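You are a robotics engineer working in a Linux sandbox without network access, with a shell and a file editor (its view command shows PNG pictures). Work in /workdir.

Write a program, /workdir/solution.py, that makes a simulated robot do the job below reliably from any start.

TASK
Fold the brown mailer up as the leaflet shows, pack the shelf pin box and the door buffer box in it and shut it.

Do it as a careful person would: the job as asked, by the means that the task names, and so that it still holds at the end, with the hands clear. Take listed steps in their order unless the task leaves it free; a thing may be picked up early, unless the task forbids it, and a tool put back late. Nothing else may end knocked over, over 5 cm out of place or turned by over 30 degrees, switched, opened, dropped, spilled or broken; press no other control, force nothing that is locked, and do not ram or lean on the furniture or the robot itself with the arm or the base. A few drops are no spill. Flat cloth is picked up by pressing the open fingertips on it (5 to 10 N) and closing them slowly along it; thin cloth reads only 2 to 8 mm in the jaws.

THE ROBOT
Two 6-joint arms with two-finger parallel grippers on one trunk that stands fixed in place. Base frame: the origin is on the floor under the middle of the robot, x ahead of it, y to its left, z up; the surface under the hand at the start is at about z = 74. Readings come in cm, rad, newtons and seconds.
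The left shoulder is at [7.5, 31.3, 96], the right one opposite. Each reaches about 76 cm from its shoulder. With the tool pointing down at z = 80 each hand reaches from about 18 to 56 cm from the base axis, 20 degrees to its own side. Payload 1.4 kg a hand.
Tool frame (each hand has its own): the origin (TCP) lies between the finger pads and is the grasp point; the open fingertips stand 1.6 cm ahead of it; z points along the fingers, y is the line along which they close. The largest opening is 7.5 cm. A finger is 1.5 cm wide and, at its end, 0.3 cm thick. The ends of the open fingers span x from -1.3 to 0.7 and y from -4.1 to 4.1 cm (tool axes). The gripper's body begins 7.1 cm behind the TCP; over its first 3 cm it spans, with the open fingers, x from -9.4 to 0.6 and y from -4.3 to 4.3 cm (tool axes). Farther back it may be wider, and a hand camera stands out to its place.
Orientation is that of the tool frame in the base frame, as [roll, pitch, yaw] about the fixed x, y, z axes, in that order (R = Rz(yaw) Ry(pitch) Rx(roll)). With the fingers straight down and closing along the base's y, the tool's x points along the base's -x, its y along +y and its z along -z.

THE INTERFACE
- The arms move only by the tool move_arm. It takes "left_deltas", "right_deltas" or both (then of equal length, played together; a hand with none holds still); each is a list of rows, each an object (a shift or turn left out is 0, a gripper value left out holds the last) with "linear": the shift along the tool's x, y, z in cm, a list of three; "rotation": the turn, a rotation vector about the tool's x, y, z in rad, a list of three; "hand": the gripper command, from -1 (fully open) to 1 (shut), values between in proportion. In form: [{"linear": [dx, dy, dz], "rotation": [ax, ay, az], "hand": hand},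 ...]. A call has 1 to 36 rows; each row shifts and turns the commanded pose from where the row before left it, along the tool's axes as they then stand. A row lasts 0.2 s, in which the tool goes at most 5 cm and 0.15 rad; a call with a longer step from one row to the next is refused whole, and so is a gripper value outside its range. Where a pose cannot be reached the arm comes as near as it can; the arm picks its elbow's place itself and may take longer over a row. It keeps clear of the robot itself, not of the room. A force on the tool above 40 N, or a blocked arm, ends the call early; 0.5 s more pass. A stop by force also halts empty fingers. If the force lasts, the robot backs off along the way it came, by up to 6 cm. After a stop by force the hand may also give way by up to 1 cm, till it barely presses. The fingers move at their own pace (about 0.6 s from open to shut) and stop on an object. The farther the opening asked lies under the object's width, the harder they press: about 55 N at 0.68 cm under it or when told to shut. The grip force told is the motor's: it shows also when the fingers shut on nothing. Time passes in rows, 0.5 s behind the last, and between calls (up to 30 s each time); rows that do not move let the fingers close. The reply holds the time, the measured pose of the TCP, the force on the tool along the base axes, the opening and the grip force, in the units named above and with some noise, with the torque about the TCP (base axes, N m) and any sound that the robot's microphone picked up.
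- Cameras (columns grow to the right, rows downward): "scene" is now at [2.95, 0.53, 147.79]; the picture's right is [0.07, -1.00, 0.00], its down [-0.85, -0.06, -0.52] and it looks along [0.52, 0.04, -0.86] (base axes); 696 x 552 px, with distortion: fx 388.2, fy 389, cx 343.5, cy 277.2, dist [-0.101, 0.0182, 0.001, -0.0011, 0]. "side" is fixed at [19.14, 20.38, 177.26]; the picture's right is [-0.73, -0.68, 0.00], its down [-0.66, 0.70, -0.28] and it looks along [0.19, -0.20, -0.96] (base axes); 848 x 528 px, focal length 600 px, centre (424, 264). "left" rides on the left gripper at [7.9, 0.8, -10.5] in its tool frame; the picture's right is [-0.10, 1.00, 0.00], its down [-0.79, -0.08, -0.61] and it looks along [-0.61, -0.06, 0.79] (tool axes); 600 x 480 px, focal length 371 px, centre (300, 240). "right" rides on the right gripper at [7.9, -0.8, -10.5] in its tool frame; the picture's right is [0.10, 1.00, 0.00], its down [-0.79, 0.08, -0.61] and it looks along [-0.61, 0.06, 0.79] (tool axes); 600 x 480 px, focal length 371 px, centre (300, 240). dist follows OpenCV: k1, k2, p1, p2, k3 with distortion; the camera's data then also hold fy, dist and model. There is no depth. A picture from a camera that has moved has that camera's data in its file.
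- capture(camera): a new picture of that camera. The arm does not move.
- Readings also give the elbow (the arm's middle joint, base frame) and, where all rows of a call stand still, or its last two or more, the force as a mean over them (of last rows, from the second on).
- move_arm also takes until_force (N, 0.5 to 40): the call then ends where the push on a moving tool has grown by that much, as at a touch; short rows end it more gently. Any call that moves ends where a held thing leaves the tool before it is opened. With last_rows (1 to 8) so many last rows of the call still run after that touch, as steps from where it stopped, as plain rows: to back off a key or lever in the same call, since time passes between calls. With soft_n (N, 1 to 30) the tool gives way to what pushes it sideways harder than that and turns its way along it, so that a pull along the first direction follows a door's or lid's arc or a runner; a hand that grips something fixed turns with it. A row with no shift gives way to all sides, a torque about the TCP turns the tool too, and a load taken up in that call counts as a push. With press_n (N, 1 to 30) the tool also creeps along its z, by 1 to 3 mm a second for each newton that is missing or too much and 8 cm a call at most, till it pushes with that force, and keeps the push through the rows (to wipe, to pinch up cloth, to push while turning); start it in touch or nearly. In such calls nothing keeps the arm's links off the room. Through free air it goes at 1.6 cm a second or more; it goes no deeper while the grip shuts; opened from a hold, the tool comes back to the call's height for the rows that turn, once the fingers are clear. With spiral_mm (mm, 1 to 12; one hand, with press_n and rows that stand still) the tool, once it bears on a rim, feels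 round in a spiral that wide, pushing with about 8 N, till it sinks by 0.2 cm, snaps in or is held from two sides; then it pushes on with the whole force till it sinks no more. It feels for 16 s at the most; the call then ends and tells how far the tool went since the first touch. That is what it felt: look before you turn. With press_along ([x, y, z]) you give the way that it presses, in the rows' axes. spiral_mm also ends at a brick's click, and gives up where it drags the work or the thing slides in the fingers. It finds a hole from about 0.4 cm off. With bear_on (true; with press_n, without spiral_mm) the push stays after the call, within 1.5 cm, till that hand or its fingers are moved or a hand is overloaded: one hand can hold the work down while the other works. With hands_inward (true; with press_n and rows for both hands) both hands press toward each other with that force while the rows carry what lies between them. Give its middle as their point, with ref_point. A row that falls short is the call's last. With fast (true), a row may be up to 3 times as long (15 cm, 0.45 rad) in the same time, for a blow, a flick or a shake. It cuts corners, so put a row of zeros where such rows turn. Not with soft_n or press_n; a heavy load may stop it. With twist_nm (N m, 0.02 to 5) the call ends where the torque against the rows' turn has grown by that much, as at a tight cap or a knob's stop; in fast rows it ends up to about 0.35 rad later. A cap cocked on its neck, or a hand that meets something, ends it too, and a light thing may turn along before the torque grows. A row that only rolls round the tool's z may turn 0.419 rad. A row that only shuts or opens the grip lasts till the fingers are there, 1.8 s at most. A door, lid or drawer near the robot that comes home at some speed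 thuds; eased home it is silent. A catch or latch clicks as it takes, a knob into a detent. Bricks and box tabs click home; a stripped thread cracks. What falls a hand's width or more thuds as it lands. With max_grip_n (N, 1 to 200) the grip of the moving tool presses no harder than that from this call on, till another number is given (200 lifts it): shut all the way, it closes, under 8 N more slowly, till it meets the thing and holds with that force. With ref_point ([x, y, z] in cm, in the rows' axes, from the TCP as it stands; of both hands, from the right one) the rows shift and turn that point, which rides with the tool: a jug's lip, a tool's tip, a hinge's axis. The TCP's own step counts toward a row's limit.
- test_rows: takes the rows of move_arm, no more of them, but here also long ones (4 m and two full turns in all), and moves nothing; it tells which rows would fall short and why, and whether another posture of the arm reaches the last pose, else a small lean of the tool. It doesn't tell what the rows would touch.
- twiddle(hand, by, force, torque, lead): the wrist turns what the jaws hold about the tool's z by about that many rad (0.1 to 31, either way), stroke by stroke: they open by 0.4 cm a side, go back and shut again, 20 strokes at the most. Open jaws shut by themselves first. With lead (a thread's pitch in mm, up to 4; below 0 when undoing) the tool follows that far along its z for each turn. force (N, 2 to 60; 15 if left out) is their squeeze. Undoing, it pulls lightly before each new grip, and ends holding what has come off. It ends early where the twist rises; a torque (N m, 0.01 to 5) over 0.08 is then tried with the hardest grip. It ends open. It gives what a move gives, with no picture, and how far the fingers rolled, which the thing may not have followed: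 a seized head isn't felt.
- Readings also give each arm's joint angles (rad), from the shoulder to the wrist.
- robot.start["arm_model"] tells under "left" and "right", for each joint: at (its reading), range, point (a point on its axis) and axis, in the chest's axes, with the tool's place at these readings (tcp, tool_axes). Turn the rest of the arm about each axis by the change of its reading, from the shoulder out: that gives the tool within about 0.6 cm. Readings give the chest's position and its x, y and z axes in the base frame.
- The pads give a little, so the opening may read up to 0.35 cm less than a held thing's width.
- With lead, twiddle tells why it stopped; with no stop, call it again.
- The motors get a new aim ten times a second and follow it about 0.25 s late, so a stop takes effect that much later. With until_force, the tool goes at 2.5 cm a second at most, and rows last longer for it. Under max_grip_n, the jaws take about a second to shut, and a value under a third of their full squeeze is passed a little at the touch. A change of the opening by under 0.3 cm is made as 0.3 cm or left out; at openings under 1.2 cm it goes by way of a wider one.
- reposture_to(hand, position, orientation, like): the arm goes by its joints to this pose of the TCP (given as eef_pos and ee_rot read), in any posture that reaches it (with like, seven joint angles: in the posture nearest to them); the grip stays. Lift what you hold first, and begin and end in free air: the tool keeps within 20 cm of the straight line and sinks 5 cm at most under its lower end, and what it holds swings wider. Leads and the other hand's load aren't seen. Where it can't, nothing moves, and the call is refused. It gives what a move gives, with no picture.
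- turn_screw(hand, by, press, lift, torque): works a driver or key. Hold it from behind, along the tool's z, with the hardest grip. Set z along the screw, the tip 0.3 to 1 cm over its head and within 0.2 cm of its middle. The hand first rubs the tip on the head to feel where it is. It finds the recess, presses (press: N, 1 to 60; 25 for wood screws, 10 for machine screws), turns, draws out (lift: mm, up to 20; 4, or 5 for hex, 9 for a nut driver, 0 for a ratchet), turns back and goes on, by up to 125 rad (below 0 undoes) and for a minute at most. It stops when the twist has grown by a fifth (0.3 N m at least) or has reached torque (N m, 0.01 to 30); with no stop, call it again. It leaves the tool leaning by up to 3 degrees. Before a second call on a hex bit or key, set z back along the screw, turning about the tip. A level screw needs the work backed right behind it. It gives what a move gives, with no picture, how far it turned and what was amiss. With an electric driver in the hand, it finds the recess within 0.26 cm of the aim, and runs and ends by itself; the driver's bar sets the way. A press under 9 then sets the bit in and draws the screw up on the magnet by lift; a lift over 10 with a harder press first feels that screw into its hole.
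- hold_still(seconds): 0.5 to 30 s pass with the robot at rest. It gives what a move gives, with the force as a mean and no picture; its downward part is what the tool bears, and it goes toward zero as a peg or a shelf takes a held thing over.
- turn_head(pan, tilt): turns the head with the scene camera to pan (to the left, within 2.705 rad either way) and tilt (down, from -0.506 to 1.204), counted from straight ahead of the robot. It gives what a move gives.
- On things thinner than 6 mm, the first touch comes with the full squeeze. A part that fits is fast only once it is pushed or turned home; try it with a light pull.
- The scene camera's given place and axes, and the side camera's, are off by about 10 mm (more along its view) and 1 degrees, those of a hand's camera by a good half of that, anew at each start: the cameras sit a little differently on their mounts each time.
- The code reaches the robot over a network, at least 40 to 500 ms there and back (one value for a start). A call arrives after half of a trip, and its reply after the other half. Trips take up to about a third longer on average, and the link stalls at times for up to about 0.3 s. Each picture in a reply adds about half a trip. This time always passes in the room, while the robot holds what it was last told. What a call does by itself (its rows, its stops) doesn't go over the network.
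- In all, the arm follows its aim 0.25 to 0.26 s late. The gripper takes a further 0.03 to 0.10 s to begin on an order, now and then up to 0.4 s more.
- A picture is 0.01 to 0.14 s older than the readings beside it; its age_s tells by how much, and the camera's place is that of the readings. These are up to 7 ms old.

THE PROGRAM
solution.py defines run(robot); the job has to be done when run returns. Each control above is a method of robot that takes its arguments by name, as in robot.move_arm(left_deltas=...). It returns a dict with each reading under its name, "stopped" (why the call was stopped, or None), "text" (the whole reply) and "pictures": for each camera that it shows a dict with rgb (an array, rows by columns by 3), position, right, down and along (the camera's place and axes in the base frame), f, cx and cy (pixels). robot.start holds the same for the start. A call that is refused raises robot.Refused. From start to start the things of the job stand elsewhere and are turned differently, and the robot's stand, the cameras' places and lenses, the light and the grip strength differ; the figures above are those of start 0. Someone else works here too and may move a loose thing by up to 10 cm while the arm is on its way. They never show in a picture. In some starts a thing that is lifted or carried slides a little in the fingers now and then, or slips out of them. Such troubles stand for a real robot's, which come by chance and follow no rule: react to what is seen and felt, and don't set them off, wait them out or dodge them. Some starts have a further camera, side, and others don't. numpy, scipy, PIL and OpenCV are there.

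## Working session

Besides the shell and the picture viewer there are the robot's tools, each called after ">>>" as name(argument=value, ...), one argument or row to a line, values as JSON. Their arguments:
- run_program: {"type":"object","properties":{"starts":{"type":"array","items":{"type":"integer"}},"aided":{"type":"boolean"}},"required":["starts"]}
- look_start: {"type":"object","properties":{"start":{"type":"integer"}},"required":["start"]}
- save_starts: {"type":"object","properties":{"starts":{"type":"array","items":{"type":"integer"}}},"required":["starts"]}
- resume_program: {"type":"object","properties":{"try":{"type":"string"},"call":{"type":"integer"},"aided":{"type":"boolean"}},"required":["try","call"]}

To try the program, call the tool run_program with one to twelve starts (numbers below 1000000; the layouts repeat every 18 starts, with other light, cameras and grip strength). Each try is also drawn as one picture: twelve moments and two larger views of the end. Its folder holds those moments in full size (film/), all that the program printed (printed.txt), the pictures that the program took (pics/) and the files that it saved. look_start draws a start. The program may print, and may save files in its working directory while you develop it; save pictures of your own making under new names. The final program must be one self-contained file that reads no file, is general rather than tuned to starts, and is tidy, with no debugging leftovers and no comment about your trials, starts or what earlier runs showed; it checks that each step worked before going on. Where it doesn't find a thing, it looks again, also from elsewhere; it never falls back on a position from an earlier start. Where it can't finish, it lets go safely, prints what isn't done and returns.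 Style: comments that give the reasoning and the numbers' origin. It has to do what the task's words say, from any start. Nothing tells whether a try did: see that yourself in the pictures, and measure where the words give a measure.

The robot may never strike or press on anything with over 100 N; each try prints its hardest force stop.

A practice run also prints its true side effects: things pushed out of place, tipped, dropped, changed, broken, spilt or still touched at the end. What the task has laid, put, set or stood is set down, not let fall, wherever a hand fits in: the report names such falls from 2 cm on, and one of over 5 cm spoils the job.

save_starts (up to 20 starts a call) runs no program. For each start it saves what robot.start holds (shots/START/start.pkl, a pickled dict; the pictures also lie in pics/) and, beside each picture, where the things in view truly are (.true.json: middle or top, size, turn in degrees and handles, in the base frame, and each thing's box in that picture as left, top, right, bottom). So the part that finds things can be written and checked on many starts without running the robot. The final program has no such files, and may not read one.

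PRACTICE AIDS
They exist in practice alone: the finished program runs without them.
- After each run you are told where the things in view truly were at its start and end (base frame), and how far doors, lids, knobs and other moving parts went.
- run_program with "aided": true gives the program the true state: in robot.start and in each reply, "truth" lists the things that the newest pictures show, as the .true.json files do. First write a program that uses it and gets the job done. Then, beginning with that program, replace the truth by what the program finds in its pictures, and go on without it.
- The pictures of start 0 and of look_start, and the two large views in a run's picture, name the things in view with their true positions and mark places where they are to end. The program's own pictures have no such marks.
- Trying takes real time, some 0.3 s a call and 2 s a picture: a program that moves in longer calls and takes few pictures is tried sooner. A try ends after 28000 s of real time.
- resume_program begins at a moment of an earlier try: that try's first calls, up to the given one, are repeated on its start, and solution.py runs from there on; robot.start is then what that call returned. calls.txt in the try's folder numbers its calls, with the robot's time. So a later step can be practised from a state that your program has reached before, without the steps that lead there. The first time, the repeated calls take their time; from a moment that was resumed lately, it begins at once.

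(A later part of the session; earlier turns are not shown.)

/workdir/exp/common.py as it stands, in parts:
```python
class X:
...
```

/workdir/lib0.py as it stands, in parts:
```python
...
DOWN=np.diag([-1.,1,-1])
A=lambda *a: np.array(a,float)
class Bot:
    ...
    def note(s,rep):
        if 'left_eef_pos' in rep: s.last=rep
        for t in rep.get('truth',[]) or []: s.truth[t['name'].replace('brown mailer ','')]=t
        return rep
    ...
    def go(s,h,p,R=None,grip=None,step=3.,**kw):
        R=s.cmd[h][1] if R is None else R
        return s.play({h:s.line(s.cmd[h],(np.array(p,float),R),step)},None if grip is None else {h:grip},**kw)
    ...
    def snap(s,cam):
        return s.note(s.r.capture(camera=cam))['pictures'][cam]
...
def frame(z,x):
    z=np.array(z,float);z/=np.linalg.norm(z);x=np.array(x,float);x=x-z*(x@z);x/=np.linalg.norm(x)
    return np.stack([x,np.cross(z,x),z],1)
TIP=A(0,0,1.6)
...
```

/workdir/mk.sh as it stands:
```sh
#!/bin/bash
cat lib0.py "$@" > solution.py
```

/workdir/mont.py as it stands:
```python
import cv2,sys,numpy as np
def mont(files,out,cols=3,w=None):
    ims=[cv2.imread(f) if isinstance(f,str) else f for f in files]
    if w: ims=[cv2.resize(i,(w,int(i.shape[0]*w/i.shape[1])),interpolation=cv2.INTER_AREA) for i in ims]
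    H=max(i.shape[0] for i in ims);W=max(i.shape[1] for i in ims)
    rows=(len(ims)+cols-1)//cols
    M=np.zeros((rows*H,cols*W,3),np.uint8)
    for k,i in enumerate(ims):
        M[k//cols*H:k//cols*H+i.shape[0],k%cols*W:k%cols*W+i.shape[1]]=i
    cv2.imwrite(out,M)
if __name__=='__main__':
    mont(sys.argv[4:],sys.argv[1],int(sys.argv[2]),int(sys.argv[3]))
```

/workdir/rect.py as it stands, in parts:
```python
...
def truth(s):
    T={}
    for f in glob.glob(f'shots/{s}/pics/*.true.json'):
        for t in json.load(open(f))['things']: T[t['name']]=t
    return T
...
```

>>> run_program(
  starts=[4,5,12,16,15],
  aided=true,
)

```text
start 4: the program ran to its end; ended at 104 s after 47 calls; force stops 0; side effects: spares back is still touched; picture: runs/014_start4/film.png
truly, at the start (base frame, cm): brown mailer middle [30.3, -1.3, 74.1], turned -91.0 degrees; shelf pin box middle [39.8, 30.0, 74.9], turned -76.0 degrees; brown mailer inside top [30.7, -1.3, 74.3], turned -91.0 degrees; door buffer box middle [21.1, -36.4, 74.9], turned 23.0 degrees; brown mailer left outer wall middle [30.6, 12.7, 74.1], turned to 0.0 degrees (shut 90.0, open 0.0); brown mailer right outer wall middle [29.9, -15.3, 74.1], turned to 0.0 degrees (shut 90.0, open 0.0); brown mailer left wall top middle [30.7, 16.2, 74.1], turned to 0.0 degrees (shut 90.0, open 0.0); brown mailer right wall top middle [29.8, -18.8, 74.1], turned to 0.0 degrees (shut 90.0, open 0.0); brown mailer left inner wall middle [30.8, 19.6, 74.1], turned to 0.0 degrees (shut 90.0, open 0.0); brown mailer right back ear middle [39.6, -15.0, 74.1], turned to 0.0 degrees (shut 90.0, open 0.0); brown mailer left back ear middle [40.3, 12.0, 74.1], turned to 0.0 degrees (shut 90.0,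 open 0.0); brown mailer right inner wall middle [29.7, -22.2, 74.1], turned to 0.0 degrees (shut 90.0, open 0.0); brown mailer left front ear middle [20.9, 12.4, 74.1], turned to -0.0 degrees (shut 90.0, open 0.0); brown mailer right front ear middle [20.3, -14.5, 74.1], turned to -0.0 degrees (shut 90.0, open 0.0); brown mailer back wall middle [40.1, -1.5, 74.1], turned to -0.0 degrees (shut 90.0, open 0.0); brown mailer front wall middle [20.5, -1.0, 74.1], turned to 0.0 degrees (shut 90.0, open 0.0)
truly, at the end (base frame, cm): brown mailer middle [31.0, -1.8, 74.2], turned -92.0 degrees; shelf pin box middle [39.8, 30.0, 74.9], turned -76.0 degrees; brown mailer inside top [31.4, -1.9, 74.3], turned -92.0 degrees; door buffer box middle [21.1, -36.4, 74.9], turned 23.0 degrees; brown mailer back wall middle [40.8, -2.1, 74.1], turned to 0.0 degrees (shut 90.0, open 0.0); brown mailer right back ear middle [40.3, -15.1, 75.9], turned to 35.0 degrees (shut 90.0, open 0.0); brown mailer left back ear middle [41.1, 11.3, 74.2], turned to 0.0 degrees (shut 90.0, open 0.0); brown mailer left outer wall middle [31.4, 12.2, 74.2], turned to 0.0 degrees (shut 90.0, open 0.0); brown mailer right outer wall middle [30.6, -15.8, 74.2], turned to 0.0 degrees (shut 90.0, open 0.0); brown mailer right lid wing middle [50.3, -14.5, 74.2], turned to 0.0 degrees (shut 90.0, open 0.0); brown mailer lid middle [50.5, -2.4, 74.2], turned to -0.0 degrees (shut 90.0, open 0.0); brown mailer right wall top middle [30.5, -19.3, 74.2], turned to -0.0 degrees (shut 90.0, open 0.0); brown mailer left wall top middle [31.6, 15.6, 74.2], turned to -0.0 degrees (shut 90.0, open 0.0); brown mailer left lid wing middle [51.0, 9.6, 74.2], turned to 0.0 degrees (shut 90.0, open 0.0); brown mailer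 right inner wall middle [30.4, -22.7, 74.2], turned to -0.0 degrees (shut 90.0, open 0.0); brown mailer front wall middle [21.2, -1.5, 74.2], turned to -0.0 degrees (shut 90.0, open 0.0)
truly, parts that move: brown mailer left outer wall turns from 90 (shut) to 0 (open) degrees: 0 at the start, 0 to 0 on the way, 0 at the end; brown mailer right outer wall turns from 90 (shut) to 0 (open) degrees: 0 at the start, 0 to 0 on the way, 0 at the end; brown mailer left wall top turns from 90 (shut) to 0 (open) degrees: 0 at the start, 0 to 0 on the way, -0 at the end; brown mailer right wall top turns from 90 (shut) to 0 (open) degrees: 0 at the start, 0 to 0 on the way, -0 at the end; brown mailer left inner wall turns from 90 (shut) to 0 (open) degrees: 0 at the start, 0 to 0 on the way, -0 at the end; brown mailer right back ear turns from 90 (shut) to 0 (open) degrees: 0 at the start, 0 to 172 on the way, 35 at the end; brown mailer left back ear turns from 90 (shut) to 0 (open) degrees: 0 at the start, 0 to 0 on the way, 0 at the end; brown mailer right inner wall turns from 90 (shut) to 0 (open) degrees: 0 at the start, 0 to 0 on the way, -0 at the end

start 5: the program ran to its end; ended at 73 s after 47 calls; force stops 0; side effects: spares is still touched; picture: runs/014_start5/film.png
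truly, at the start (base frame, cm): brown mailer middle [35.8, 5.3, 74.1], turned -87.0 degrees; shelf pin box middle [39.7, 41.1, 74.9], turned -25.0 degrees; brown mailer inside top [36.2, 5.3, 74.3], turned -87.0 degrees; door buffer box middle [41.5, -30.8, 74.9], turned -19.0 degrees; brown mailer right outer wall middle [36.4, -8.7, 74.1], turned to 0.0 degrees (shut 90.0, open 0.0); brown mailer right front ear middle [26.7, -8.6, 74.1], turned to -0.0 degrees (shut 90.0, open 0.0); brown mailer right wall top middle [36.6, -12.2, 74.1], turned to 0.0 degrees (shut 90.0, open 0.0); brown mailer right inner wall middle [36.7, -15.6, 74.1], turned to 0.0 degrees (shut 90.0, open 0.0); brown mailer right back ear middle [46.0, -7.7, 74.1], turned to 0.0 degrees (shut 90.0, open 0.0); brown mailer front wall middle [26.0, 4.8, 74.1], turned to 0.0 degrees (shut 90.0, open 0.0); brown mailer left wall top middle [34.9, 22.8, 74.1], turned to 0.0 degrees (shut 90.0, open 0.0); brown mailer left inner wall middle [34.8, 26.2, 74.1], turned to 0.0 degrees (shut 90.0, open 0.0); brown mailer left outer wall middle [35.1, 19.3, 74.1], turned to 0.0 degrees (shut 90.0, open 0.0); brown mailer back wall middle [45.6, 5.7, 74.1], turned to -0.0 degrees (shut 90.0, open 0.0); brown mailer left front ear middle [25.5, 18.3, 74.1], turned to -0.0 degrees (shut 90.0, open 0.0); brown mailer left back ear middle [44.8, 19.2, 74.1], turned to 0.0 degrees (shut 90.0, open 0.0)
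truly, at the end (base frame, cm): brown mailer middle [37.5, 4.2, 74.2], turned -88.0 degrees; shelf pin box middle [39.7, 41.1, 74.9], turned -25.0 degrees; brown mailer inside top [37.9, 4.2, 74.3], turned -88.0 degrees; door buffer box middle [41.5, -30.8, 74.9], turned -19.0 degrees; brown mailer right back ear middle [47.7, -8.9, 74.2], turned to 0.0 degrees (shut 90.0, open 0.0); brown mailer back wall middle [47.3, 4.6, 74.2], turned to 0.0 degrees (shut 90.0, open 0.0); brown mailer right outer wall middle [38.0, -9.8, 74.2], turned to 0.0 degrees (shut 90.0, open 0.0); brown mailer right wall top middle [38.2, -13.3, 74.2], turned to -0.0 degrees (shut 90.0, open 0.0); brown mailer left back ear middle [46.7, 18.0, 74.2], turned to 0.0 degrees (shut 90.0, open 0.0); brown mailer right inner wall middle [38.3, -16.7, 74.2], turned to -0.0 degrees (shut 90.0, open 0.0); brown mailer left outer wall middle [37.0, 18.2, 74.2], turned to 0.0 degrees (shut 90.0, open 0.0); brown mailer right lid wing middle [57.6, -7.1, 74.2], turned to 0.0 degrees (shut 90.0, open 0.0); brown mailer lid middle [57.0, 4.9, 74.2], turned to -0.0 degrees (shut 90.0, open 0.0); brown mailer left wall top middle [36.9, 21.7, 74.2], turned to -0.0 degrees (shut 90.0, open 0.0); brown mailer front wall middle [27.8, 3.8, 74.2], turned to -0.0 degrees (shut 90.0, open 0.0); brown mailer left lid wing middle [56.7, 17.0, 74.2], turned to 0.0 degrees (shut 90.0, open 0.0)
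truly, parts that move: brown mailer right outer wall turns from 90 (shut) to 0 (open) degrees: 0 at the start, 0 to 0 on the way, 0 at the end; brown mailer right front ear turns from 90 (shut) to 0 (open) degrees: -0 at the start, -0 to -0 on the way, -0 at the end; brown mailer right wall top turns from 90 (shut) to 0 (open) degrees: 0 at the start, 0 to 0 on the way, -0 at the end; brown mailer right inner wall turns from 90 (shut) to 0 (open) degrees: 0 at the start, 0 to 0 on the way, -0 at the end; brown mailer right back ear turns from 90 (shut) to 0 (open) degrees: 0 at the start, 0 to 0 on the way, 0 at the end; brown mailer front wall turns from 90 (shut) to 0 (open) degrees: 0 at the start, 0 to 0 on the way, -0 at the end; brown mailer left wall top turns from 90 (shut) to 0 (open) degrees: 0 at the start, 0 to 0 on the way, -0 at the end; brown mailer left inner wall turns from 90 (shut) to 0 (open) degrees: 0 at the start, 0 to 0 on the way, -0 at the end

start 12: the program ran to its end; ended at 104 s after 52 calls; force stops 0; side effects: spares is still touched; picture: runs/014_start12/film.png
truly, at the start (base frame, cm): brown mailer middle [35.7, -10.3, 74.1], turned -105.0 degrees; shelf pin box middle [51.7, 14.7, 74.9], turned 178.0 degrees; brown mailer inside top [36.1, -10.4, 74.3], turned -105.0 degrees; door buffer box middle [43.6, -47.1, 74.9], turned 145.0 degrees; brown mailer right outer wall middle [32.1, -23.8, 74.1], turned to 0.0 degrees (shut 90.0, open 0.0); brown mailer right wall top middle [31.2, -27.2, 74.1], turned to 0.0 degrees (shut 90.0, open 0.0); brown mailer right inner wall middle [30.3, -30.5, 74.1], turned to 0.0 degrees (shut 90.0, open 0.0); brown mailer right front ear middle [22.9, -20.8, 74.1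], turned to -0.0 degrees (shut 90.0, open 0.0); brown mailer right back ear middle [41.6, -25.8, 74.1], turned to 0.0 degrees (shut 90.0, open 0.0); brown mailer front wall middle [26.2, -7.8, 74.1], turned to 0.0 degrees (shut 90.0, open 0.0); brown mailer back wall middle [45.2, -12.8, 74.1], turned to -0.0 degrees (shut 90.0, open 0.0); brown mailer right lid wing middle [51.6, -27.0, 74.1], turned to 0.0 degrees (shut 90.0, open 0.0); brown mailer lid middle [54.5, -15.3, 74.1], turned to -0.0 degrees (shut 90.0, open 0.0); brown mailer left inner wall middle [41.1, 9.9, 74.1], turned to 0.0 degrees (shut 90.0, open 0.0); brown mailer left outer wall middle [39.3, 3.2, 74.1], turned to 0.0 degrees (shut 90.0, open 0.0); brown mailer left front ear middle [29.8, 5.2, 74.1], turned to -0.0 degrees (shut 90.0, open 0.0)
truly, at the end (base frame, cm): brown mailer middle [36.5, -11.1, 74.2], turned -105.0 degrees; shelf pin box middle [51.7, 14.7, 74.9], turned 178.0 degrees; brown mailer inside top [36.8, -11.2, 74.3], turned -105.0 degrees; door buffer box middle [43.6, -47.1, 74.9], turned 145.0 degrees; brown mailer right back ear middle [42.4, -26.3, 75.7], turned to 30.4 degrees (shut 90.0, open 0.0); brown mailer back wall middle [45.9, -13.7, 74.1], turned to 0.0 degrees (shut 90.0, open 0.0); brown mailer left back ear middle [49.3, -0.6, 74.2], turned to 0.0 degrees (shut 90.0, open 0.0); brown mailer left outer wall middle [40.1, 2.4, 74.2], turned to 0.0 degrees (shut 90.0, open 0.0); brown mailer right outer wall middle [32.8, -24.6, 74.2], turned to 0.0 degrees (shut 90.0, open 0.0); brown mailer right lid wing middle [52.2, -27.9, 74.2], turned to 0.0 degrees (shut 90.0, open 0.0); brown mailer right wall top middle [31.9, -28.0, 74.2], turned to -0.0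 degrees (shut 90.0, open 0.0); brown mailer left wall top middle [41.0, 5.8, 74.2], turned to -0.0 degrees (shut 90.0, open 0.0); brown mailer lid middle [55.2, -16.2, 74.2], turned to -0.0 degrees (shut 90.0, open 0.0); brown mailer right inner wall middle [31.0, -31.3, 74.2], turned to -0.0 degrees (shut 90.0, open 0.0); brown mailer left lid wing middle [58.5, -4.6, 74.2], turned to 0.0 degrees (shut 90.0, open 0.0); brown mailer front wall middle [27.0, -8.5, 74.2], turned to -0.0 degrees (shut 90.0, open 0.0)
truly, parts that move: brown mailer right outer wall turns from 90 (shut) to 0 (open) degrees: 0 at the start, 0 to 0 on the way, 0 at the end; brown mailer right wall top turns from 90 (shut) to 0 (open) degrees: 0 at the start, 0 to 0 on the way, -0 at the end; brown mailer right inner wall turns from 90 (shut) to 0 (open) degrees: 0 at the start, 0 to 0 on the way, -0 at the end; brown mailer right front ear turns from 90 (shut) to 0 (open) degrees: -0 at the start, -0 to -0 on the way, -0 at the end; brown mailer right back ear turns from 90 (shut) to 0 (open) degrees: 0 at the start, 0 to 172 on the way, 30.4 at the end; brown mailer front wall turns from 90 (shut) to 0 (open) degrees: 0 at the start, 0 to 0 on the way, -0 at the end; brown mailer back wall turns from 90 (shut) to 0 (open) degrees: -0 at the start, -0 to -0 on the way, 0 at the end; brown mailer right lid wing turns from 90 (shut) to 0 (open) degrees: 0 at the start, 0 to 0 on the way, 0 at the end

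start 16: the program ran to its end; ended at 82 s after 49 calls; force stops 0; side effects: spares is still touched; picture: runs/014_start16/film.png
truly, at the start (base frame, cm): brown mailer middle [35.1, -3.2, 74.1], turned -76.0 degrees; shelf pin box middle [34.5, 32.6, 74.9], turned -167.0 degrees; brown mailer inside top [35.5, -3.1, 74.3], turned -76.0 degrees; door buffer box middle [50.1, -38.7, 74.9], turned -131.0 degrees; brown mailer left outer wall middle [31.8, 10.4, 74.1], turned to 0.0 degrees (shut 90.0, open 0.0); brown mailer left wall top middle [31.0, 13.8, 74.1], turned to 0.0 degrees (shut 90.0, open 0.0); brown mailer left inner wall middle [30.2, 17.1, 74.1], turned to 0.0 degrees (shut 90.0, open 0.0); brown mailer left front ear middle [22.6, 7.6, 74.1], turned to -0.0 degrees (shut 90.0, open 0.0); brown mailer left back ear middle [41.4, 12.1, 74.1], turned to 0.0 degrees (shut 90.0, open 0.0); brown mailer front wall middle [25.6, -5.5, 74.1], turned to 0.0 degrees (shut 90.0, open 0.0); brown mailer back wall middle [44.7, -0.9, 74.1], turned to -0.0 degrees (shut 90.0, open 0.0); brown mailer left lid wing middle [51.3, 13.1, 74.1], turned to 0.0 degrees (shut 90.0, open 0.0); brown mailer lid middle [54.0, 1.3, 74.1], turned to -0.0 degrees (shut 90.0, open 0.0); brown mailer right outer wall middle [38.4, -16.8, 74.1], turned to 0.0 degrees (shut 90.0, open 0.0); brown mailer right front ear middle [28.9, -18.6, 74.1], turned to -0.0 degrees (shut 90.0, open 0.0); brown mailer right back ear middle [47.7, -14.1, 74.1], turned to 0.0 degrees (shut 90.0, open 0.0)
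truly, at the end (base frame, cm): brown mailer middle [36.7, -4.3, 74.2], turned -76.0 degrees; shelf pin box middle [34.5, 32.6, 74.9], turned -167.0 degrees; brown mailer inside top [37.1, -4.2, 74.3], turned -76.0 degrees; door buffer box middle [50.1, -38.7, 74.9], turned -131.0 degrees; brown mailer right back ear middle [49.3, -15.2, 74.2], turned to 0.0 degrees (shut 90.0, open 0.0); brown mailer back wall middle [46.3, -2.0, 74.1], turned to 0.0 degrees (shut 90.0, open 0.0); brown mailer right outer wall middle [40.0, -17.9, 74.2], turned to 0.0 degrees (shut 90.0, open 0.0); brown mailer left back ear middle [43.0, 11.0, 74.2], turned to 0.0 degrees (shut 90.0, open 0.0); brown mailer right wall top middle [40.9, -21.3, 74.2], turned to -0.0 degrees (shut 90.0, open 0.0); brown mailer left outer wall middle [33.4, 9.3, 74.2], turned to 0.0 degrees (shut 90.0, open 0.0); brown mailer right lid wing middle [58.6, -11.4, 74.2], turned to 0.0 degrees (shut 90.0, open 0.0); brown mailer right inner wall middle [41.7, -24.7, 74.2], turned to -0.0 degrees (shut 90.0, open 0.0); brown mailer lid middle [55.6, 0.2, 74.2], turned to -0.0 degrees (shut 90.0, open 0.0); brown mailer left wall top middle [32.6, 12.7, 74.2], turned to -0.0 degrees (shut 90.0, open 0.0); brown mailer front wall middle [27.2, -6.6, 74.2], turned to 0.0 degrees (shut 90.0, open 0.0); brown mailer left lid wing middle [53.0, 12.0, 74.2], turned to 0.0 degrees (shut 90.0, open 0.0)
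truly, parts that move: brown mailer left outer wall turns from 90 (shut) to 0 (open) degrees: 0 at the start, 0 to 0 on the way, 0 at the end; brown mailer left wall top turns from 90 (shut) to 0 (open) degrees: 0 at the start, 0 to 0 on the way, -0 at the end; brown mailer left inner wall turns from 90 (shut) to 0 (open) degrees: 0 at the start, 0 to 0 on the way, -0 at the end; brown mailer left front ear turns from 90 (shut) to 0 (open) degrees: -0 at the start, -0 to -0 on the way, 0 at the end; brown mailer left back ear turns from 90 (shut) to 0 (open) degrees: 0 at the start, 0 to 0 on the way, 0 at the end; brown mailer front wall turns from 90 (shut) to 0 (open) degrees: 0 at the start, 0 to 0 on the way, 0 at the end; brown mailer back wall turns from 90 (shut) to 0 (open) degrees: -0 at the start, -0 to -0 on the way, 0 at the end; brown mailer left lid wing turns from 90 (shut) to 0 (open) degrees: 0 at the start, 0 to 0 on the way, 0 at the end

start 15: the program ran to its end; ended at 65 s after 41 calls; force stops 0; side effects: spares is still touched; picture: runs/014_start15/film.png
truly, at the start (base frame, cm): brown mailer middle [25.6, -3.6, 74.1], turned -101.0 degrees; shelf pin box middle [40.7, 26.9, 74.9], turned 158.0 degrees; brown mailer inside top [26.0, -3.7, 74.3], turned -101.0 degrees; door buffer box middle [54.3, -32.7, 74.9], turned 11.0 degrees; brown mailer left outer wall middle [28.3, 10.1, 74.1], turned to 0.0 degrees (shut 90.0, open 0.0); brown mailer left wall top middle [29.0, 13.6, 74.1], turned to 0.0 degrees (shut 90.0, open 0.0); brown mailer right back ear middle [32.5, -18.7, 74.1], turned to 0.0 degrees (shut 90.0, open 0.0); brown mailer left back ear middle [37.7, 7.8, 74.1], turned to 0.0 degrees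 (shut 90.0, open 0.0); brown mailer left inner wall middle [29.6, 16.9, 74.1], turned to 0.0 degrees (shut 90.0, open 0.0); brown mailer right outer wall middle [22.9, -17.3, 74.1], turned to 0.0 degrees (shut 90.0, open 0.0); brown mailer back wall middle [35.2, -5.5, 74.1], turned to -0.0 degrees (shut 90.0, open 0.0); brown mailer right wall top middle [22.2, -20.8, 74.1], turned to 0.0 degrees (shut 90.0, open 0.0); brown mailer left front ear middle [18.7, 11.5, 74.1], turned to -0.0 degrees (shut 90.0, open 0.0); brown mailer right lid wing middle [42.5, -19.2, 74.1], turned to 0.0 degrees (shut 90.0, open 0.0); brown mailer right inner wall middle [21.6, -24.1, 74.1], turned to 0.0 degrees (shut 90.0, open 0.0); brown mailer lid middle [44.7, -7.3, 74.1], turned to -0.0 degrees (shut 90.0, open 0.0)
truly, at the end (base frame, cm): brown mailer middle [27.1, -5.3, 74.2], turned -101.0 degrees; shelf pin box middle [40.7, 26.9, 74.9], turned 158.0 degrees; brown mailer inside top [27.4, -5.4, 74.3], turned -101.0 degrees; door buffer box middle [54.3, -32.7, 74.9], turned 11.0 degrees; brown mailer right back ear middle [33.9, -20.4, 74.2], turned to 0.0 degrees (shut 90.0, open 0.0); brown mailer back wall middle [36.7, -7.2, 74.1], turned to 0.0 degrees (shut 90.0, open 0.0); brown mailer right outer wall middle [24.3, -19.0, 74.2], turned to 0.0 degrees (shut 90.0, open 0.0); brown mailer right wall top middle [23.6, -22.4, 74.2], turned to -0.0 degrees (shut 90.0, open 0.0); brown mailer left back ear middle [39.2, 6.0, 74.2], turned to 0.0 degrees (shut 90.0, open 0.0); brown mailer left outer wall middle [29.8, 8.4, 74.2], turned to 0.0 degrees (shut 90.0, open 0.0); brown mailer right inner wall middle [22.9, -25.8, 74.2], turned to -0.0 degrees (shut 90.0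, open 0.0); brown mailer right lid wing middle [43.9, -21.0, 74.2], turned to 0.0 degrees (shut 90.0, open 0.0); brown mailer lid middle [46.1, -9.1, 74.2], turned to -0.0 degrees (shut 90.0, open 0.0); brown mailer left wall top middle [30.5, 11.9, 74.2], turned to -0.0 degrees (shut 90.0, open 0.0); brown mailer front wall middle [17.5, -3.4, 74.2], turned to -0.0 degrees (shut 90.0, open 0.0); brown mailer left lid wing middle [48.6, 2.7, 74.2], turned to 0.0 degrees (shut 90.0, open 0.0)
truly, parts that move: brown mailer left outer wall turns from 90 (shut) to 0 (open) degrees: 0 at the start, 0 to 0 on the way, 0 at the end; brown mailer left wall top turns from 90 (shut) to 0 (open) degrees: 0 at the start, 0 to 0 on the way, -0 at the end; brown mailer right back ear turns from 90 (shut) to 0 (open) degrees: 0 at the start, 0 to 0 on the way, 0 at the end; brown mailer left back ear turns from 90 (shut) to 0 (open) degrees: 0 at the start, 0 to 0 on the way, 0 at the end; brown mailer left inner wall turns from 90 (shut) to 0 (open) degrees: 0 at the start, 0 to 0 on the way, -0 at the end; brown mailer right outer wall turns from 90 (shut) to 0 (open) degrees: 0 at the start, 0 to 0 on the way, 0 at the end; brown mailer back wall turns from 90 (shut) to 0 (open) degrees: -0 at the start, -0 to -0 on the way, 0 at the end; brown mailer right wall top turns from 90 (shut) to 0 (open) degrees: 0 at the start, 0 to 0 on the way, -0 at the end
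```

```bash
cd /workdir; for d in runs/014*; do echo $d; cat $d/log.txt; done
```

```text
runs/014_start12
hold l [-2.8  6.5  0.8] e [0.2 0.5 1.4] F [-5 -6 22] M 0.5 0.6 0.2 y-105 t0 
ear z-0.07 f7 | edge 0.1 F8,-1 | up [ 0.5 -0.1 -0.1]  rbe=45 | free  rbe=20
F: 20(7,1) 33(4,-1) 59(2,-1) 87(1,0) rest 43 |  64(1,-3) 89(1,-2) 124(2,1) 158(2,3) 172(6,18) 172(14,31) rest 99
back: 51->78 25->56 0->30 M 0.6 1.0 0.2 y-105 t0 rbe=30
runs/014_start15
hold l [-1.8  7.6 -0.2] e [1.2 1.6 1.5] F [-4 -7 21] M 1.3 1.7 0.2 y-101 t0 
ear z0.35 f10 | edge -2.5 F-0,-2 | up [0.1 0.1 0.1]   | free  
ear z0.39 f7 | edge -2.6 F0,-1 | up [0. 0. 0.]   | free  
runs/014_start16
hold l [-1.7  7.2 -0.2] e [1.3 1.2 1.6] F [-4 -5 19] M 1.4 1.2 0.2 y-76 t0 
   TEXT ['right hand out of reach, approached as far as the arm can: row 6 (row 6: joint 4 at its end (1 is at the shoulder); short by 0.9 cm and 0.017 rad)']
   resync right [-7.1  -6.28 -0.45]
ear z0.20 f8 | edge -2.7 F0,-0 | up [0.  0.1 0.3]  | free 
ear z0.20 f8 | edge -2.7 F1,-2 | up [-0.   0.2  0.3]  | free 
runs/014_start4
hold l [-2.6  6.7  0.9] e [0.4 0.7 0.9] F [-5 -6 22] M 0.4 0.5 0.2 y-91 t0 
ear z0.14 f8 | edge -0.1 F9,-1 | up [-0.8 -0.  -0.1] rbe=12 | free rbe=12
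F: 12(7,-1) 23(8,0) 50(4,2) 92(3,0) rest 46 |  67(1,-3) 94(1,-0) 125(2,1) 158(2,2) 172(5,13) 172(12,26) rest 99
back: 56->79 29->60 5->35 M 0.5 0.7 0.2 y-92 t0 rbe=35
runs/014_start5
hold l [-1.9  7.6 -0.5] e [1.1 1.6 1.5] F [-7 -9 23] M 1.1 1.5 0.2 y-88 t0 
   TEXT ['right hand out of reach, approached as far as the arm can: row 8 (row 8: joint 4 at its end (1 is at the shoulder); short by 2.0 cm and 0.017 rad)']
   resync right [-4.45 -6.14 -0.06]
ear z0.17 f7 | edge -2.4 F0,-0 | up [0.  0.  0.1]  | free 
ear z0.17 f8 | edge -2.5 F1,-1 | up [ 0.1 -0.1 -0.2]  | free 
```

```bash
cd /workdir
cat rect.py; ls runs/014_start4/pics; python3 mont.py v/m.png 6 260 shots/{0..17}/pics/*scene.png
```

```text
import json,glob,pickle,numpy as np,cv2,sys
def truth(s):
    T={}
    for f in glob.glob(f'shots/{s}/pics/*.true.json'):
        for t in json.load(open(f))['things']: T[t['name']]=t
    return T
def project(cam,P):
    d=P-np.array(cam['position'])
    z=d@np.array(cam['along']);x=d@np.array(cam['right'])/z;y=d@np.array(cam['down'])/z
    if 'dist' in cam:
        k1,k2,p1,p2,k3=cam['dist'];r2=x*x+y*y;g=1+k1*r2+k2*r2*r2+k3*r2**3
        x,y=x*g+2*p1*x*y+p2*(r2+2*x*x),y*g+p1*(r2+2*y*y)+2*p2*x*y
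    return np.stack([cam['f']*x+cam['cx'],cam.get('fy',cam['f'])*y+cam['cy']],-1)
def rect(cam,c,yaw,z=74.3,k=20,xr=(-27,27),yr=(-16,35)):
    X,Y=np.meshgrid(np.arange(xr[0],xr[1],1/k),np.arange(yr[1],yr[0],-1/k))
    a=np.radians(yaw)
    P=np.stack([c[0]+X*np.cos(a)-Y*np.sin(a),c[1]+X*np.sin(a)+Y*np.cos(a),X*0+z],-1)
    uv=project(cam,P).astype(np.float32)
    return cv2.remap(cam['rgb'][...,::-1],uv[...,0],uv[...,1],cv2.INTER_CUBIC)
if __name__=='__main__':
    s=int(sys.argv[1]);T=truth(s);m=T['brown mailer']
    d=pickle.load(open(f'shots/{s}/start.pkl','rb'))
    cv2.imwrite('v/a.png',rect(d['pictures'][sys.argv[2]],m['centre'],m['yaw']))
000_left.json
000_left.png
000_right.json
000_right.png
000_scene.json
000_scene.png
000_side.json
000_side.png
003_scene.json
003_scene.png
004_side.json
004_side.png
```

View /workdir/v/m.png

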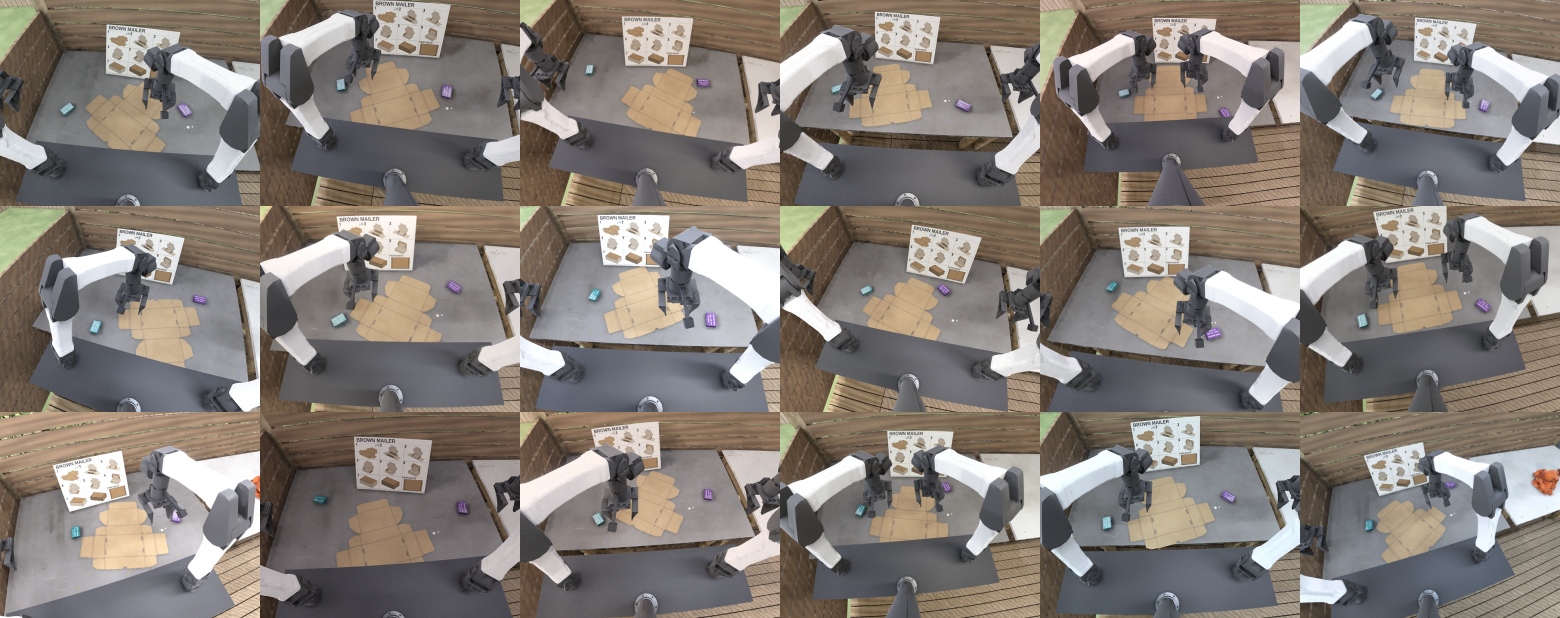

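```bash
cd /workdir; cat > exp/e12.py <<'E'
def run(robot):
    x=X(robot); b=x.b; rec=[]
    park={'right':(25,-42,100),'left':(25,42,100)}
    for h in park: b.go(h,park[h],DOWN)
    sc=b.snap('scene')
    for h,sg in (('right',-1),('left',1)):
        # tip position (base frame), tool z, tool x
        for p,z,xd in [((36,8*sg,90),(0,0,-1),(-1,0,0)),((36,8*sg,80),(0,0,-1),(-1,0,0)),((46,14*sg,80),(.2,0,-1),(-1,0,0)),((46,14*sg,80),(.2,-.6*sg,-1),(-1,0,0)),
                       ((36,16*sg,80),(0,-.7*sg,-1),(-1,0,0)),((36,16*sg,80),(0,.5*sg,-1),(-1,0,0)),((36,12*sg,80),(0,0,-1),(0,sg,0)),((30,4*sg,80),(.15,0,-1),(0,sg,0)),
                       ((40,4*sg,80),(.6,-.2*sg,-1),(-1,sg,0)),((36,14*sg,80),(-.3,0,-1),(1,sg*1.5,0)),((36,8*sg,90),(0,0,-1),(-1,0,0)),((36,8*sg,80),(0,0,-1),(-1,0,0))]:
            R=frame(z,xd); b.go(h,A(*p)-R@TIP,R,grip=1 if len(rec)%2 else -1)
            b.note(robot.hold_still(seconds=.5))
            rec.append((h,{k:v for k,v in b.last.items() if k not in('pictures','truth','text')},b.cmd[h],b.snap(h)))
        b.go(h,park[h],DOWN)
    pickle.dump(dict(rec=rec,scene=sc,m=b.truth['brown mailer'],model=robot.start['arm_model']),open('cal.pkl','wb'))
E
./mk.sh exp/common.py exp/e12.py
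```

```text
(no output)
```

>>> run_program(
  starts=[5,11,34],
  aided=true,
)

```text
start 5: the program ran to its end; ended at 105 s after 77 calls; force stops 0; side effects: none; picture: runs/015_start5/film.png
truly, at the start (base frame, cm): brown mailer middle [35.8, 5.3, 74.1], turned -87.0 degrees; shelf pin box middle [39.7, 41.1, 74.9], turned -25.0 degrees; brown mailer inside top [36.2, 5.3, 74.3], turned -87.0 degrees; door buffer box middle [41.5, -30.8, 74.9], turned -19.0 degrees; brown mailer right outer wall middle [36.4, -8.7, 74.1], turned to 0.0 degrees (shut 90.0, open 0.0); brown mailer right front ear middle [26.7, -8.6, 74.1], turned to -0.0 degrees (shut 90.0, open 0.0); brown mailer right wall top middle [36.6, -12.2, 74.1], turned to 0.0 degrees (shut 90.0, open 0.0); brown mailer right inner wall middle [36.7, -15.6, 74.1], turned to 0.0 degrees (shut 90.0, open 0.0); brown mailer right back ear middle [46.0, -7.7, 74.1], turned to 0.0 degrees (shut 90.0, open 0.0); brown mailer front wall middle [26.0, 4.8, 74.1], turned to 0.0 degrees (shut 90.0, open 0.0); brown mailer left wall top middle [34.9, 22.8, 74.1], turned to 0.0 degrees (shut 90.0, open 0.0); brown mailer left inner wall middle [34.8, 26.2, 74.1], turned to 0.0 degrees (shut 90.0, open 0.0); brown mailer left outer wall middle [35.1, 19.3, 74.1], turned to 0.0 degrees (shut 90.0, open 0.0); brown mailer back wall middle [45.6, 5.7, 74.1], turned to -0.0 degrees (shut 90.0, open 0.0); brown mailer left front ear middle [25.5, 18.3, 74.1], turned to -0.0 degrees (shut 90.0, open 0.0); brown mailer left back ear middle [44.8, 19.2, 74.1], turned to 0.0 degrees (shut 90.0, open 0.0)
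truly, at the end (base frame, cm): brown mailer middle [35.8, 5.3, 74.1], turned -87.0 degrees; shelf pin box middle [39.7, 41.1, 74.9], turned -25.0 degrees; brown mailer inside top [36.2, 5.3, 74.3], turned -87.0 degrees; door buffer box middle [41.5, -30.8, 74.9], turned -19.0 degrees; brown mailer left inner wall middle [34.8, 26.2, 74.1], turned to 0.0 degrees (shut 90.0, open 0.0); brown mailer left wall top middle [34.9, 22.8, 74.1], turned to 0.0 degrees (shut 90.0, open 0.0); brown mailer left front ear middle [25.5, 18.3, 74.1], turned to -0.0 degrees (shut 90.0, open 0.0); brown mailer left outer wall middle [35.1, 19.3, 74.1], turned to 0.0 degrees (shut 90.0, open 0.0); brown mailer right inner wall middle [36.7, -15.6, 74.1], turned to 0.0 degrees (shut 90.0, open 0.0); brown mailer left back ear middle [44.8, 19.2, 74.1], turned to 0.0 degrees (shut 90.0, open 0.0); brown mailer right wall top middle [36.6, -12.2, 74.1], turned to 0.0 degrees (shut 90.0, open 0.0); brown mailer right front ear middle [26.7, -8.6, 74.1], turned to -0.0 degrees (shut 90.0, open 0.0); brown mailer right outer wall middle [36.4, -8.7, 74.1], turned to 0.0 degrees (shut 90.0, open 0.0)
truly, parts that move: brown mailer right outer wall turns from 90 (shut) to 0 (open) degrees: 0 at the start, 0 to 0 on the way, 0 at the end; brown mailer right front ear turns from 90 (shut) to 0 (open) degrees: -0 at the start, -0 to -0 on the way, -0 at the end; brown mailer right wall top turns from 90 (shut) to 0 (open) degrees: 0 at the start, 0 to 0 on the way, 0 at the end; brown mailer right inner wall turns from 90 (shut) to 0 (open) degrees: 0 at the start, 0 to 0 on the way, 0 at the end; brown mailer right back ear turns from 90 (shut) to 0 (open) degrees: 0 at the start, 0 to 0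 on the way, 0 at the end; brown mailer front wall turns from 90 (shut) to 0 (open) degrees: 0 at the start, 0 to 0 on the way, 0 at the end; brown mailer left wall top turns from 90 (shut) to 0 (open) degrees: 0 at the start, 0 to 0 on the way, 0 at the end; brown mailer left inner wall turns from 90 (shut) to 0 (open) degrees: 0 at the start, 0 to 0 on the way, 0 at the end

start 11: the program ran to its end; ended at 94 s after 77 calls; force stops 0; side effects: none; picture: runs/015_start11/film.png
truly, at the start (base frame, cm): brown mailer middle [33.2, -1.3, 74.1], turned -87.0 degrees; shelf pin box middle [29.4, 31.2, 74.9], turned 13.0 degrees; brown mailer inside top [33.6, -1.2, 74.3], turned -87.0 degrees; door buffer box middle [28.2, -37.7, 74.9], turned 40.0 degrees; brown mailer left outer wall middle [32.4, 12.7, 74.1], turned to 0.0 degrees (shut 90.0, open 0.0); brown mailer right wall top middle [34.3, -18.7, 74.1], turned to 0.0 degrees (shut 90.0, open 0.0); brown mailer left wall top middle [32.2, 16.2, 74.1], turned to 0.0 degrees (shut 90.0, open 0.0); brown mailer right inner wall middle [34.5, -22.1, 74.1], turned to 0.0 degrees (shut 90.0, open 0.0); brown mailer right outer wall middle [34.1, -15.2, 74.1], turned to 0.0 degrees (shut 90.0, open 0.0); brown mailer left inner wall middle [32.0, 19.6, 74.1], turned to 0.0 degrees (shut 90.0, open 0.0); brown mailer left front ear middle [22.8, 11.6, 74.1], turned to -0.0 degrees (shut 90.0, open 0.0); brown mailer right back ear middle [43.7, -14.1, 74.1], turned to 0.0 degrees (shut 90.0, open 0.0); brown mailer left back ear middle [42.1, 12.8, 74.1], turned to 0.0 degrees (shut 90.0, open 0.0); brown mailer right front ear middle [24.4, -15.3, 74.1], turned to -0.0 degrees (shut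 90.0, open 0.0); brown mailer front wall middle [23.5, -1.8, 74.1], turned to 0.0 degrees (shut 90.0, open 0.0); brown mailer back wall middle [43.0, -0.7, 74.1], turned to -0.0 degrees (shut 90.0, open 0.0)
truly, at the end (base frame, cm): brown mailer middle [33.2, -1.3, 74.1], turned -87.0 degrees; shelf pin box middle [29.4, 31.2, 74.9], turned 13.0 degrees; brown mailer inside top [33.6, -1.2, 74.3], turned -87.0 degrees; door buffer box middle [28.2, -37.7, 74.9], turned 40.0 degrees; brown mailer right inner wall middle [34.5, -22.1, 74.1], turned to 0.0 degrees (shut 90.0, open 0.0); brown mailer left inner wall middle [32.0, 19.6, 74.1], turned to 0.0 degrees (shut 90.0, open 0.0); brown mailer right wall top middle [34.3, -18.7, 74.1], turned to 0.0 degrees (shut 90.0, open 0.0); brown mailer right front ear middle [24.4, -15.3, 74.1], turned to -0.0 degrees (shut 90.0, open 0.0); brown mailer left wall top middle [32.2, 16.2, 74.1], turned to 0.0 degrees (shut 90.0, open 0.0); brown mailer right outer wall middle [34.1, -15.2, 74.1], turned to 0.0 degrees (shut 90.0, open 0.0); brown mailer left outer wall middle [32.4, 12.7, 74.1], turned to 0.0 degrees (shut 90.0, open 0.0); brown mailer left front ear middle [22.8, 11.6, 74.1], turned to -0.0 degrees (shut 90.0, open 0.0); brown mailer right back ear middle [43.7, -14.1, 74.1], turned to 0.0 degrees (shut 90.0, open 0.0); brown mailer left back ear middle [42.1, 12.8, 74.1], turned to 0.0 degrees (shut 90.0, open 0.0)
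truly, parts that move: brown mailer left outer wall turns from 90 (shut) to 0 (open) degrees: 0 at the start, 0 to 0 on the way, 0 at the end; brown mailer right wall top turns from 90 (shut) to 0 (open) degrees: 0 at the start, 0 to 0 on the way, 0 at the end; brown mailer left wall top turns from 90 (shut) to 0 (open) degrees: 0 at the start, 0 to 0 on the way, 0 at the end; brown mailer right inner wall turns from 90 (shut) to 0 (open) degrees: 0 at the start, 0 to 0 on the way, 0 at the end; brown mailer right outer wall turns from 90 (shut) to 0 (open) degrees: 0 at the start, 0 to 0 on the way, 0 at the end; brown mailer left inner wall turns from 90 (shut) to 0 (open) degrees: 0 at the start, 0 to 0 on the way, 0 at the end; brown mailer left front ear turns from 90 (shut) to 0 (open) degrees: -0 at the start, -0 to -0 on the way, -0 at the end; brown mailer right back ear turns from 90 (shut) to 0 (open) degrees: 0 at the start, 0 to 0 on the way, 0 at the end

start 34: the program ran to its end; ended at 124 s after 77 calls; force stops 0; side effects: none; picture: runs/015_start34/film.png
truly, at the start (base frame, cm): brown mailer middle [35.1, -3.2, 74.1], turned -76.0 degrees; shelf pin box middle [34.5, 32.6, 74.9], turned -167.0 degrees; brown mailer inside top [35.5, -3.1, 74.3], turned -76.0 degrees; door buffer box middle [50.2, -38.6, 74.9], turned -131.0 degrees; brown mailer left outer wall middle [31.8, 10.4, 74.1], turned to 0.0 degrees (shut 90.0, open 0.0); brown mailer left wall top middle [31.0, 13.8, 74.1], turned to 0.0 degrees (shut 90.0, open 0.0); brown mailer left inner wall middle [30.2, 17.1, 74.1], turned to 0.0 degrees (shut 90.0, open 0.0); brown mailer left front ear middle [22.6, 7.6, 74.1], turned to -0.0 degrees (shut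 90.0, open 0.0); brown mailer right front ear middle [28.9, -18.6, 74.1], turned to -0.0 degrees (shut 90.0, open 0.0); brown mailer left back ear middle [41.4, 12.2, 74.1], turned to 0.0 degrees (shut 90.0, open 0.0); brown mailer right outer wall middle [38.4, -16.8, 74.1], turned to 0.0 degrees (shut 90.0, open 0.0); brown mailer front wall middle [25.6, -5.5, 74.1], turned to 0.0 degrees (shut 90.0, open 0.0); brown mailer right wall top middle [39.3, -20.2, 74.1], turned to 0.0 degrees (shut 90.0, open 0.0); brown mailer right inner wall middle [40.1, -23.5, 74.1], turned to 0.0 degrees (shut 90.0, open 0.0); brown mailer back wall middle [44.7, -0.9, 74.1], turned to -0.0 degrees (shut 90.0, open 0.0); brown mailer right back ear middle [47.7, -14.0, 74.1], turned to 0.0 degrees (shut 90.0, open 0.0)
truly, at the end (base frame, cm): brown mailer middle [35.1, -3.2, 74.1], turned -76.0 degrees; shelf pin box middle [34.5, 32.6, 74.9], turned -167.0 degrees; brown mailer inside top [35.5, -3.1, 74.3], turned -76.0 degrees; door buffer box middle [50.2, -38.6, 74.9], turned -131.0 degrees; brown mailer right front ear middle [28.9, -18.6, 74.1], turned to -0.0 degrees (shut 90.0, open 0.0); brown mailer right inner wall middle [40.1, -23.5, 74.1], turned to 0.0 degrees (shut 90.0, open 0.0); brown mailer left inner wall middle [30.2, 17.1, 74.1], turned to 0.0 degrees (shut 90.0, open 0.0); brown mailer right wall top middle [39.3, -20.2, 74.1], turned to 0.0 degrees (shut 90.0, open 0.0); brown mailer right outer wall middle [38.4, -16.8, 74.1], turned to 0.0 degrees (shut 90.0, open 0.0); brown mailer left wall top middle [31.0, 13.8, 74.1], turned to 0.0 degrees (shut 90.0, open 0.0); brown mailer left outer wall middle [31.8, 10.4, 74.1], turned to 0.0 degrees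 (shut 90.0, open 0.0); brown mailer left back ear middle [41.4, 12.2, 74.1], turned to 0.0 degrees (shut 90.0, open 0.0); brown mailer left front ear middle [22.6, 7.6, 74.1], turned to -0.0 degrees (shut 90.0, open 0.0); brown mailer right back ear middle [47.7, -14.0, 74.1], turned to 0.0 degrees (shut 90.0, open 0.0); brown mailer front wall middle [25.6, -5.5, 74.1], turned to 0.0 degrees (shut 90.0, open 0.0)
truly, parts that move: brown mailer left outer wall turns from 90 (shut) to 0 (open) degrees: 0 at the start, 0 to 0 on the way, 0 at the end; brown mailer left wall top turns from 90 (shut) to 0 (open) degrees: 0 at the start, 0 to 0 on the way, 0 at the end; brown mailer left inner wall turns from 90 (shut) to 0 (open) degrees: 0 at the start, 0 to 0 on the way, 0 at the end; brown mailer left front ear turns from 90 (shut) to 0 (open) degrees: -0 at the start, -0 to -0 on the way, -0 at the end; brown mailer right front ear turns from 90 (shut) to 0 (open) degrees: -0 at the start, -0 to -0 on the way, -0 at the end; brown mailer left back ear turns from 90 (shut) to 0 (open) degrees: 0 at the start, 0 to 0 on the way, 0 at the end; brown mailer right outer wall turns from 90 (shut) to 0 (open) degrees: 0 at the start, 0 to 0 on the way, 0 at the end; brown mailer front wall turns from 90 (shut) to 0 (open) degrees: 0 at the start, 0 to 0 on the way, 0 at the end
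```

```bash
cd /workdir; for d in runs/015*; do echo $d; cat $d/log.txt; ls $d; done; python3 mont.py v/m.png 6 260 $(ls runs/015_start5/pics/*_right.png | tail -12) $(ls runs/015_start5/pics/*_left.png | tail -12)
```

```text
runs/015_start11
cal.pkl
calls.txt
film
film.png
log.txt
pics
printed.txt
solution.py
runs/015_start34
cal.pkl
calls.txt
film
film.png
log.txt
pics
printed.txt
solution.py
runs/015_start5
cal.pkl
calls.txt
film
film.png
log.txt
pics
printed.txt
solution.py
```

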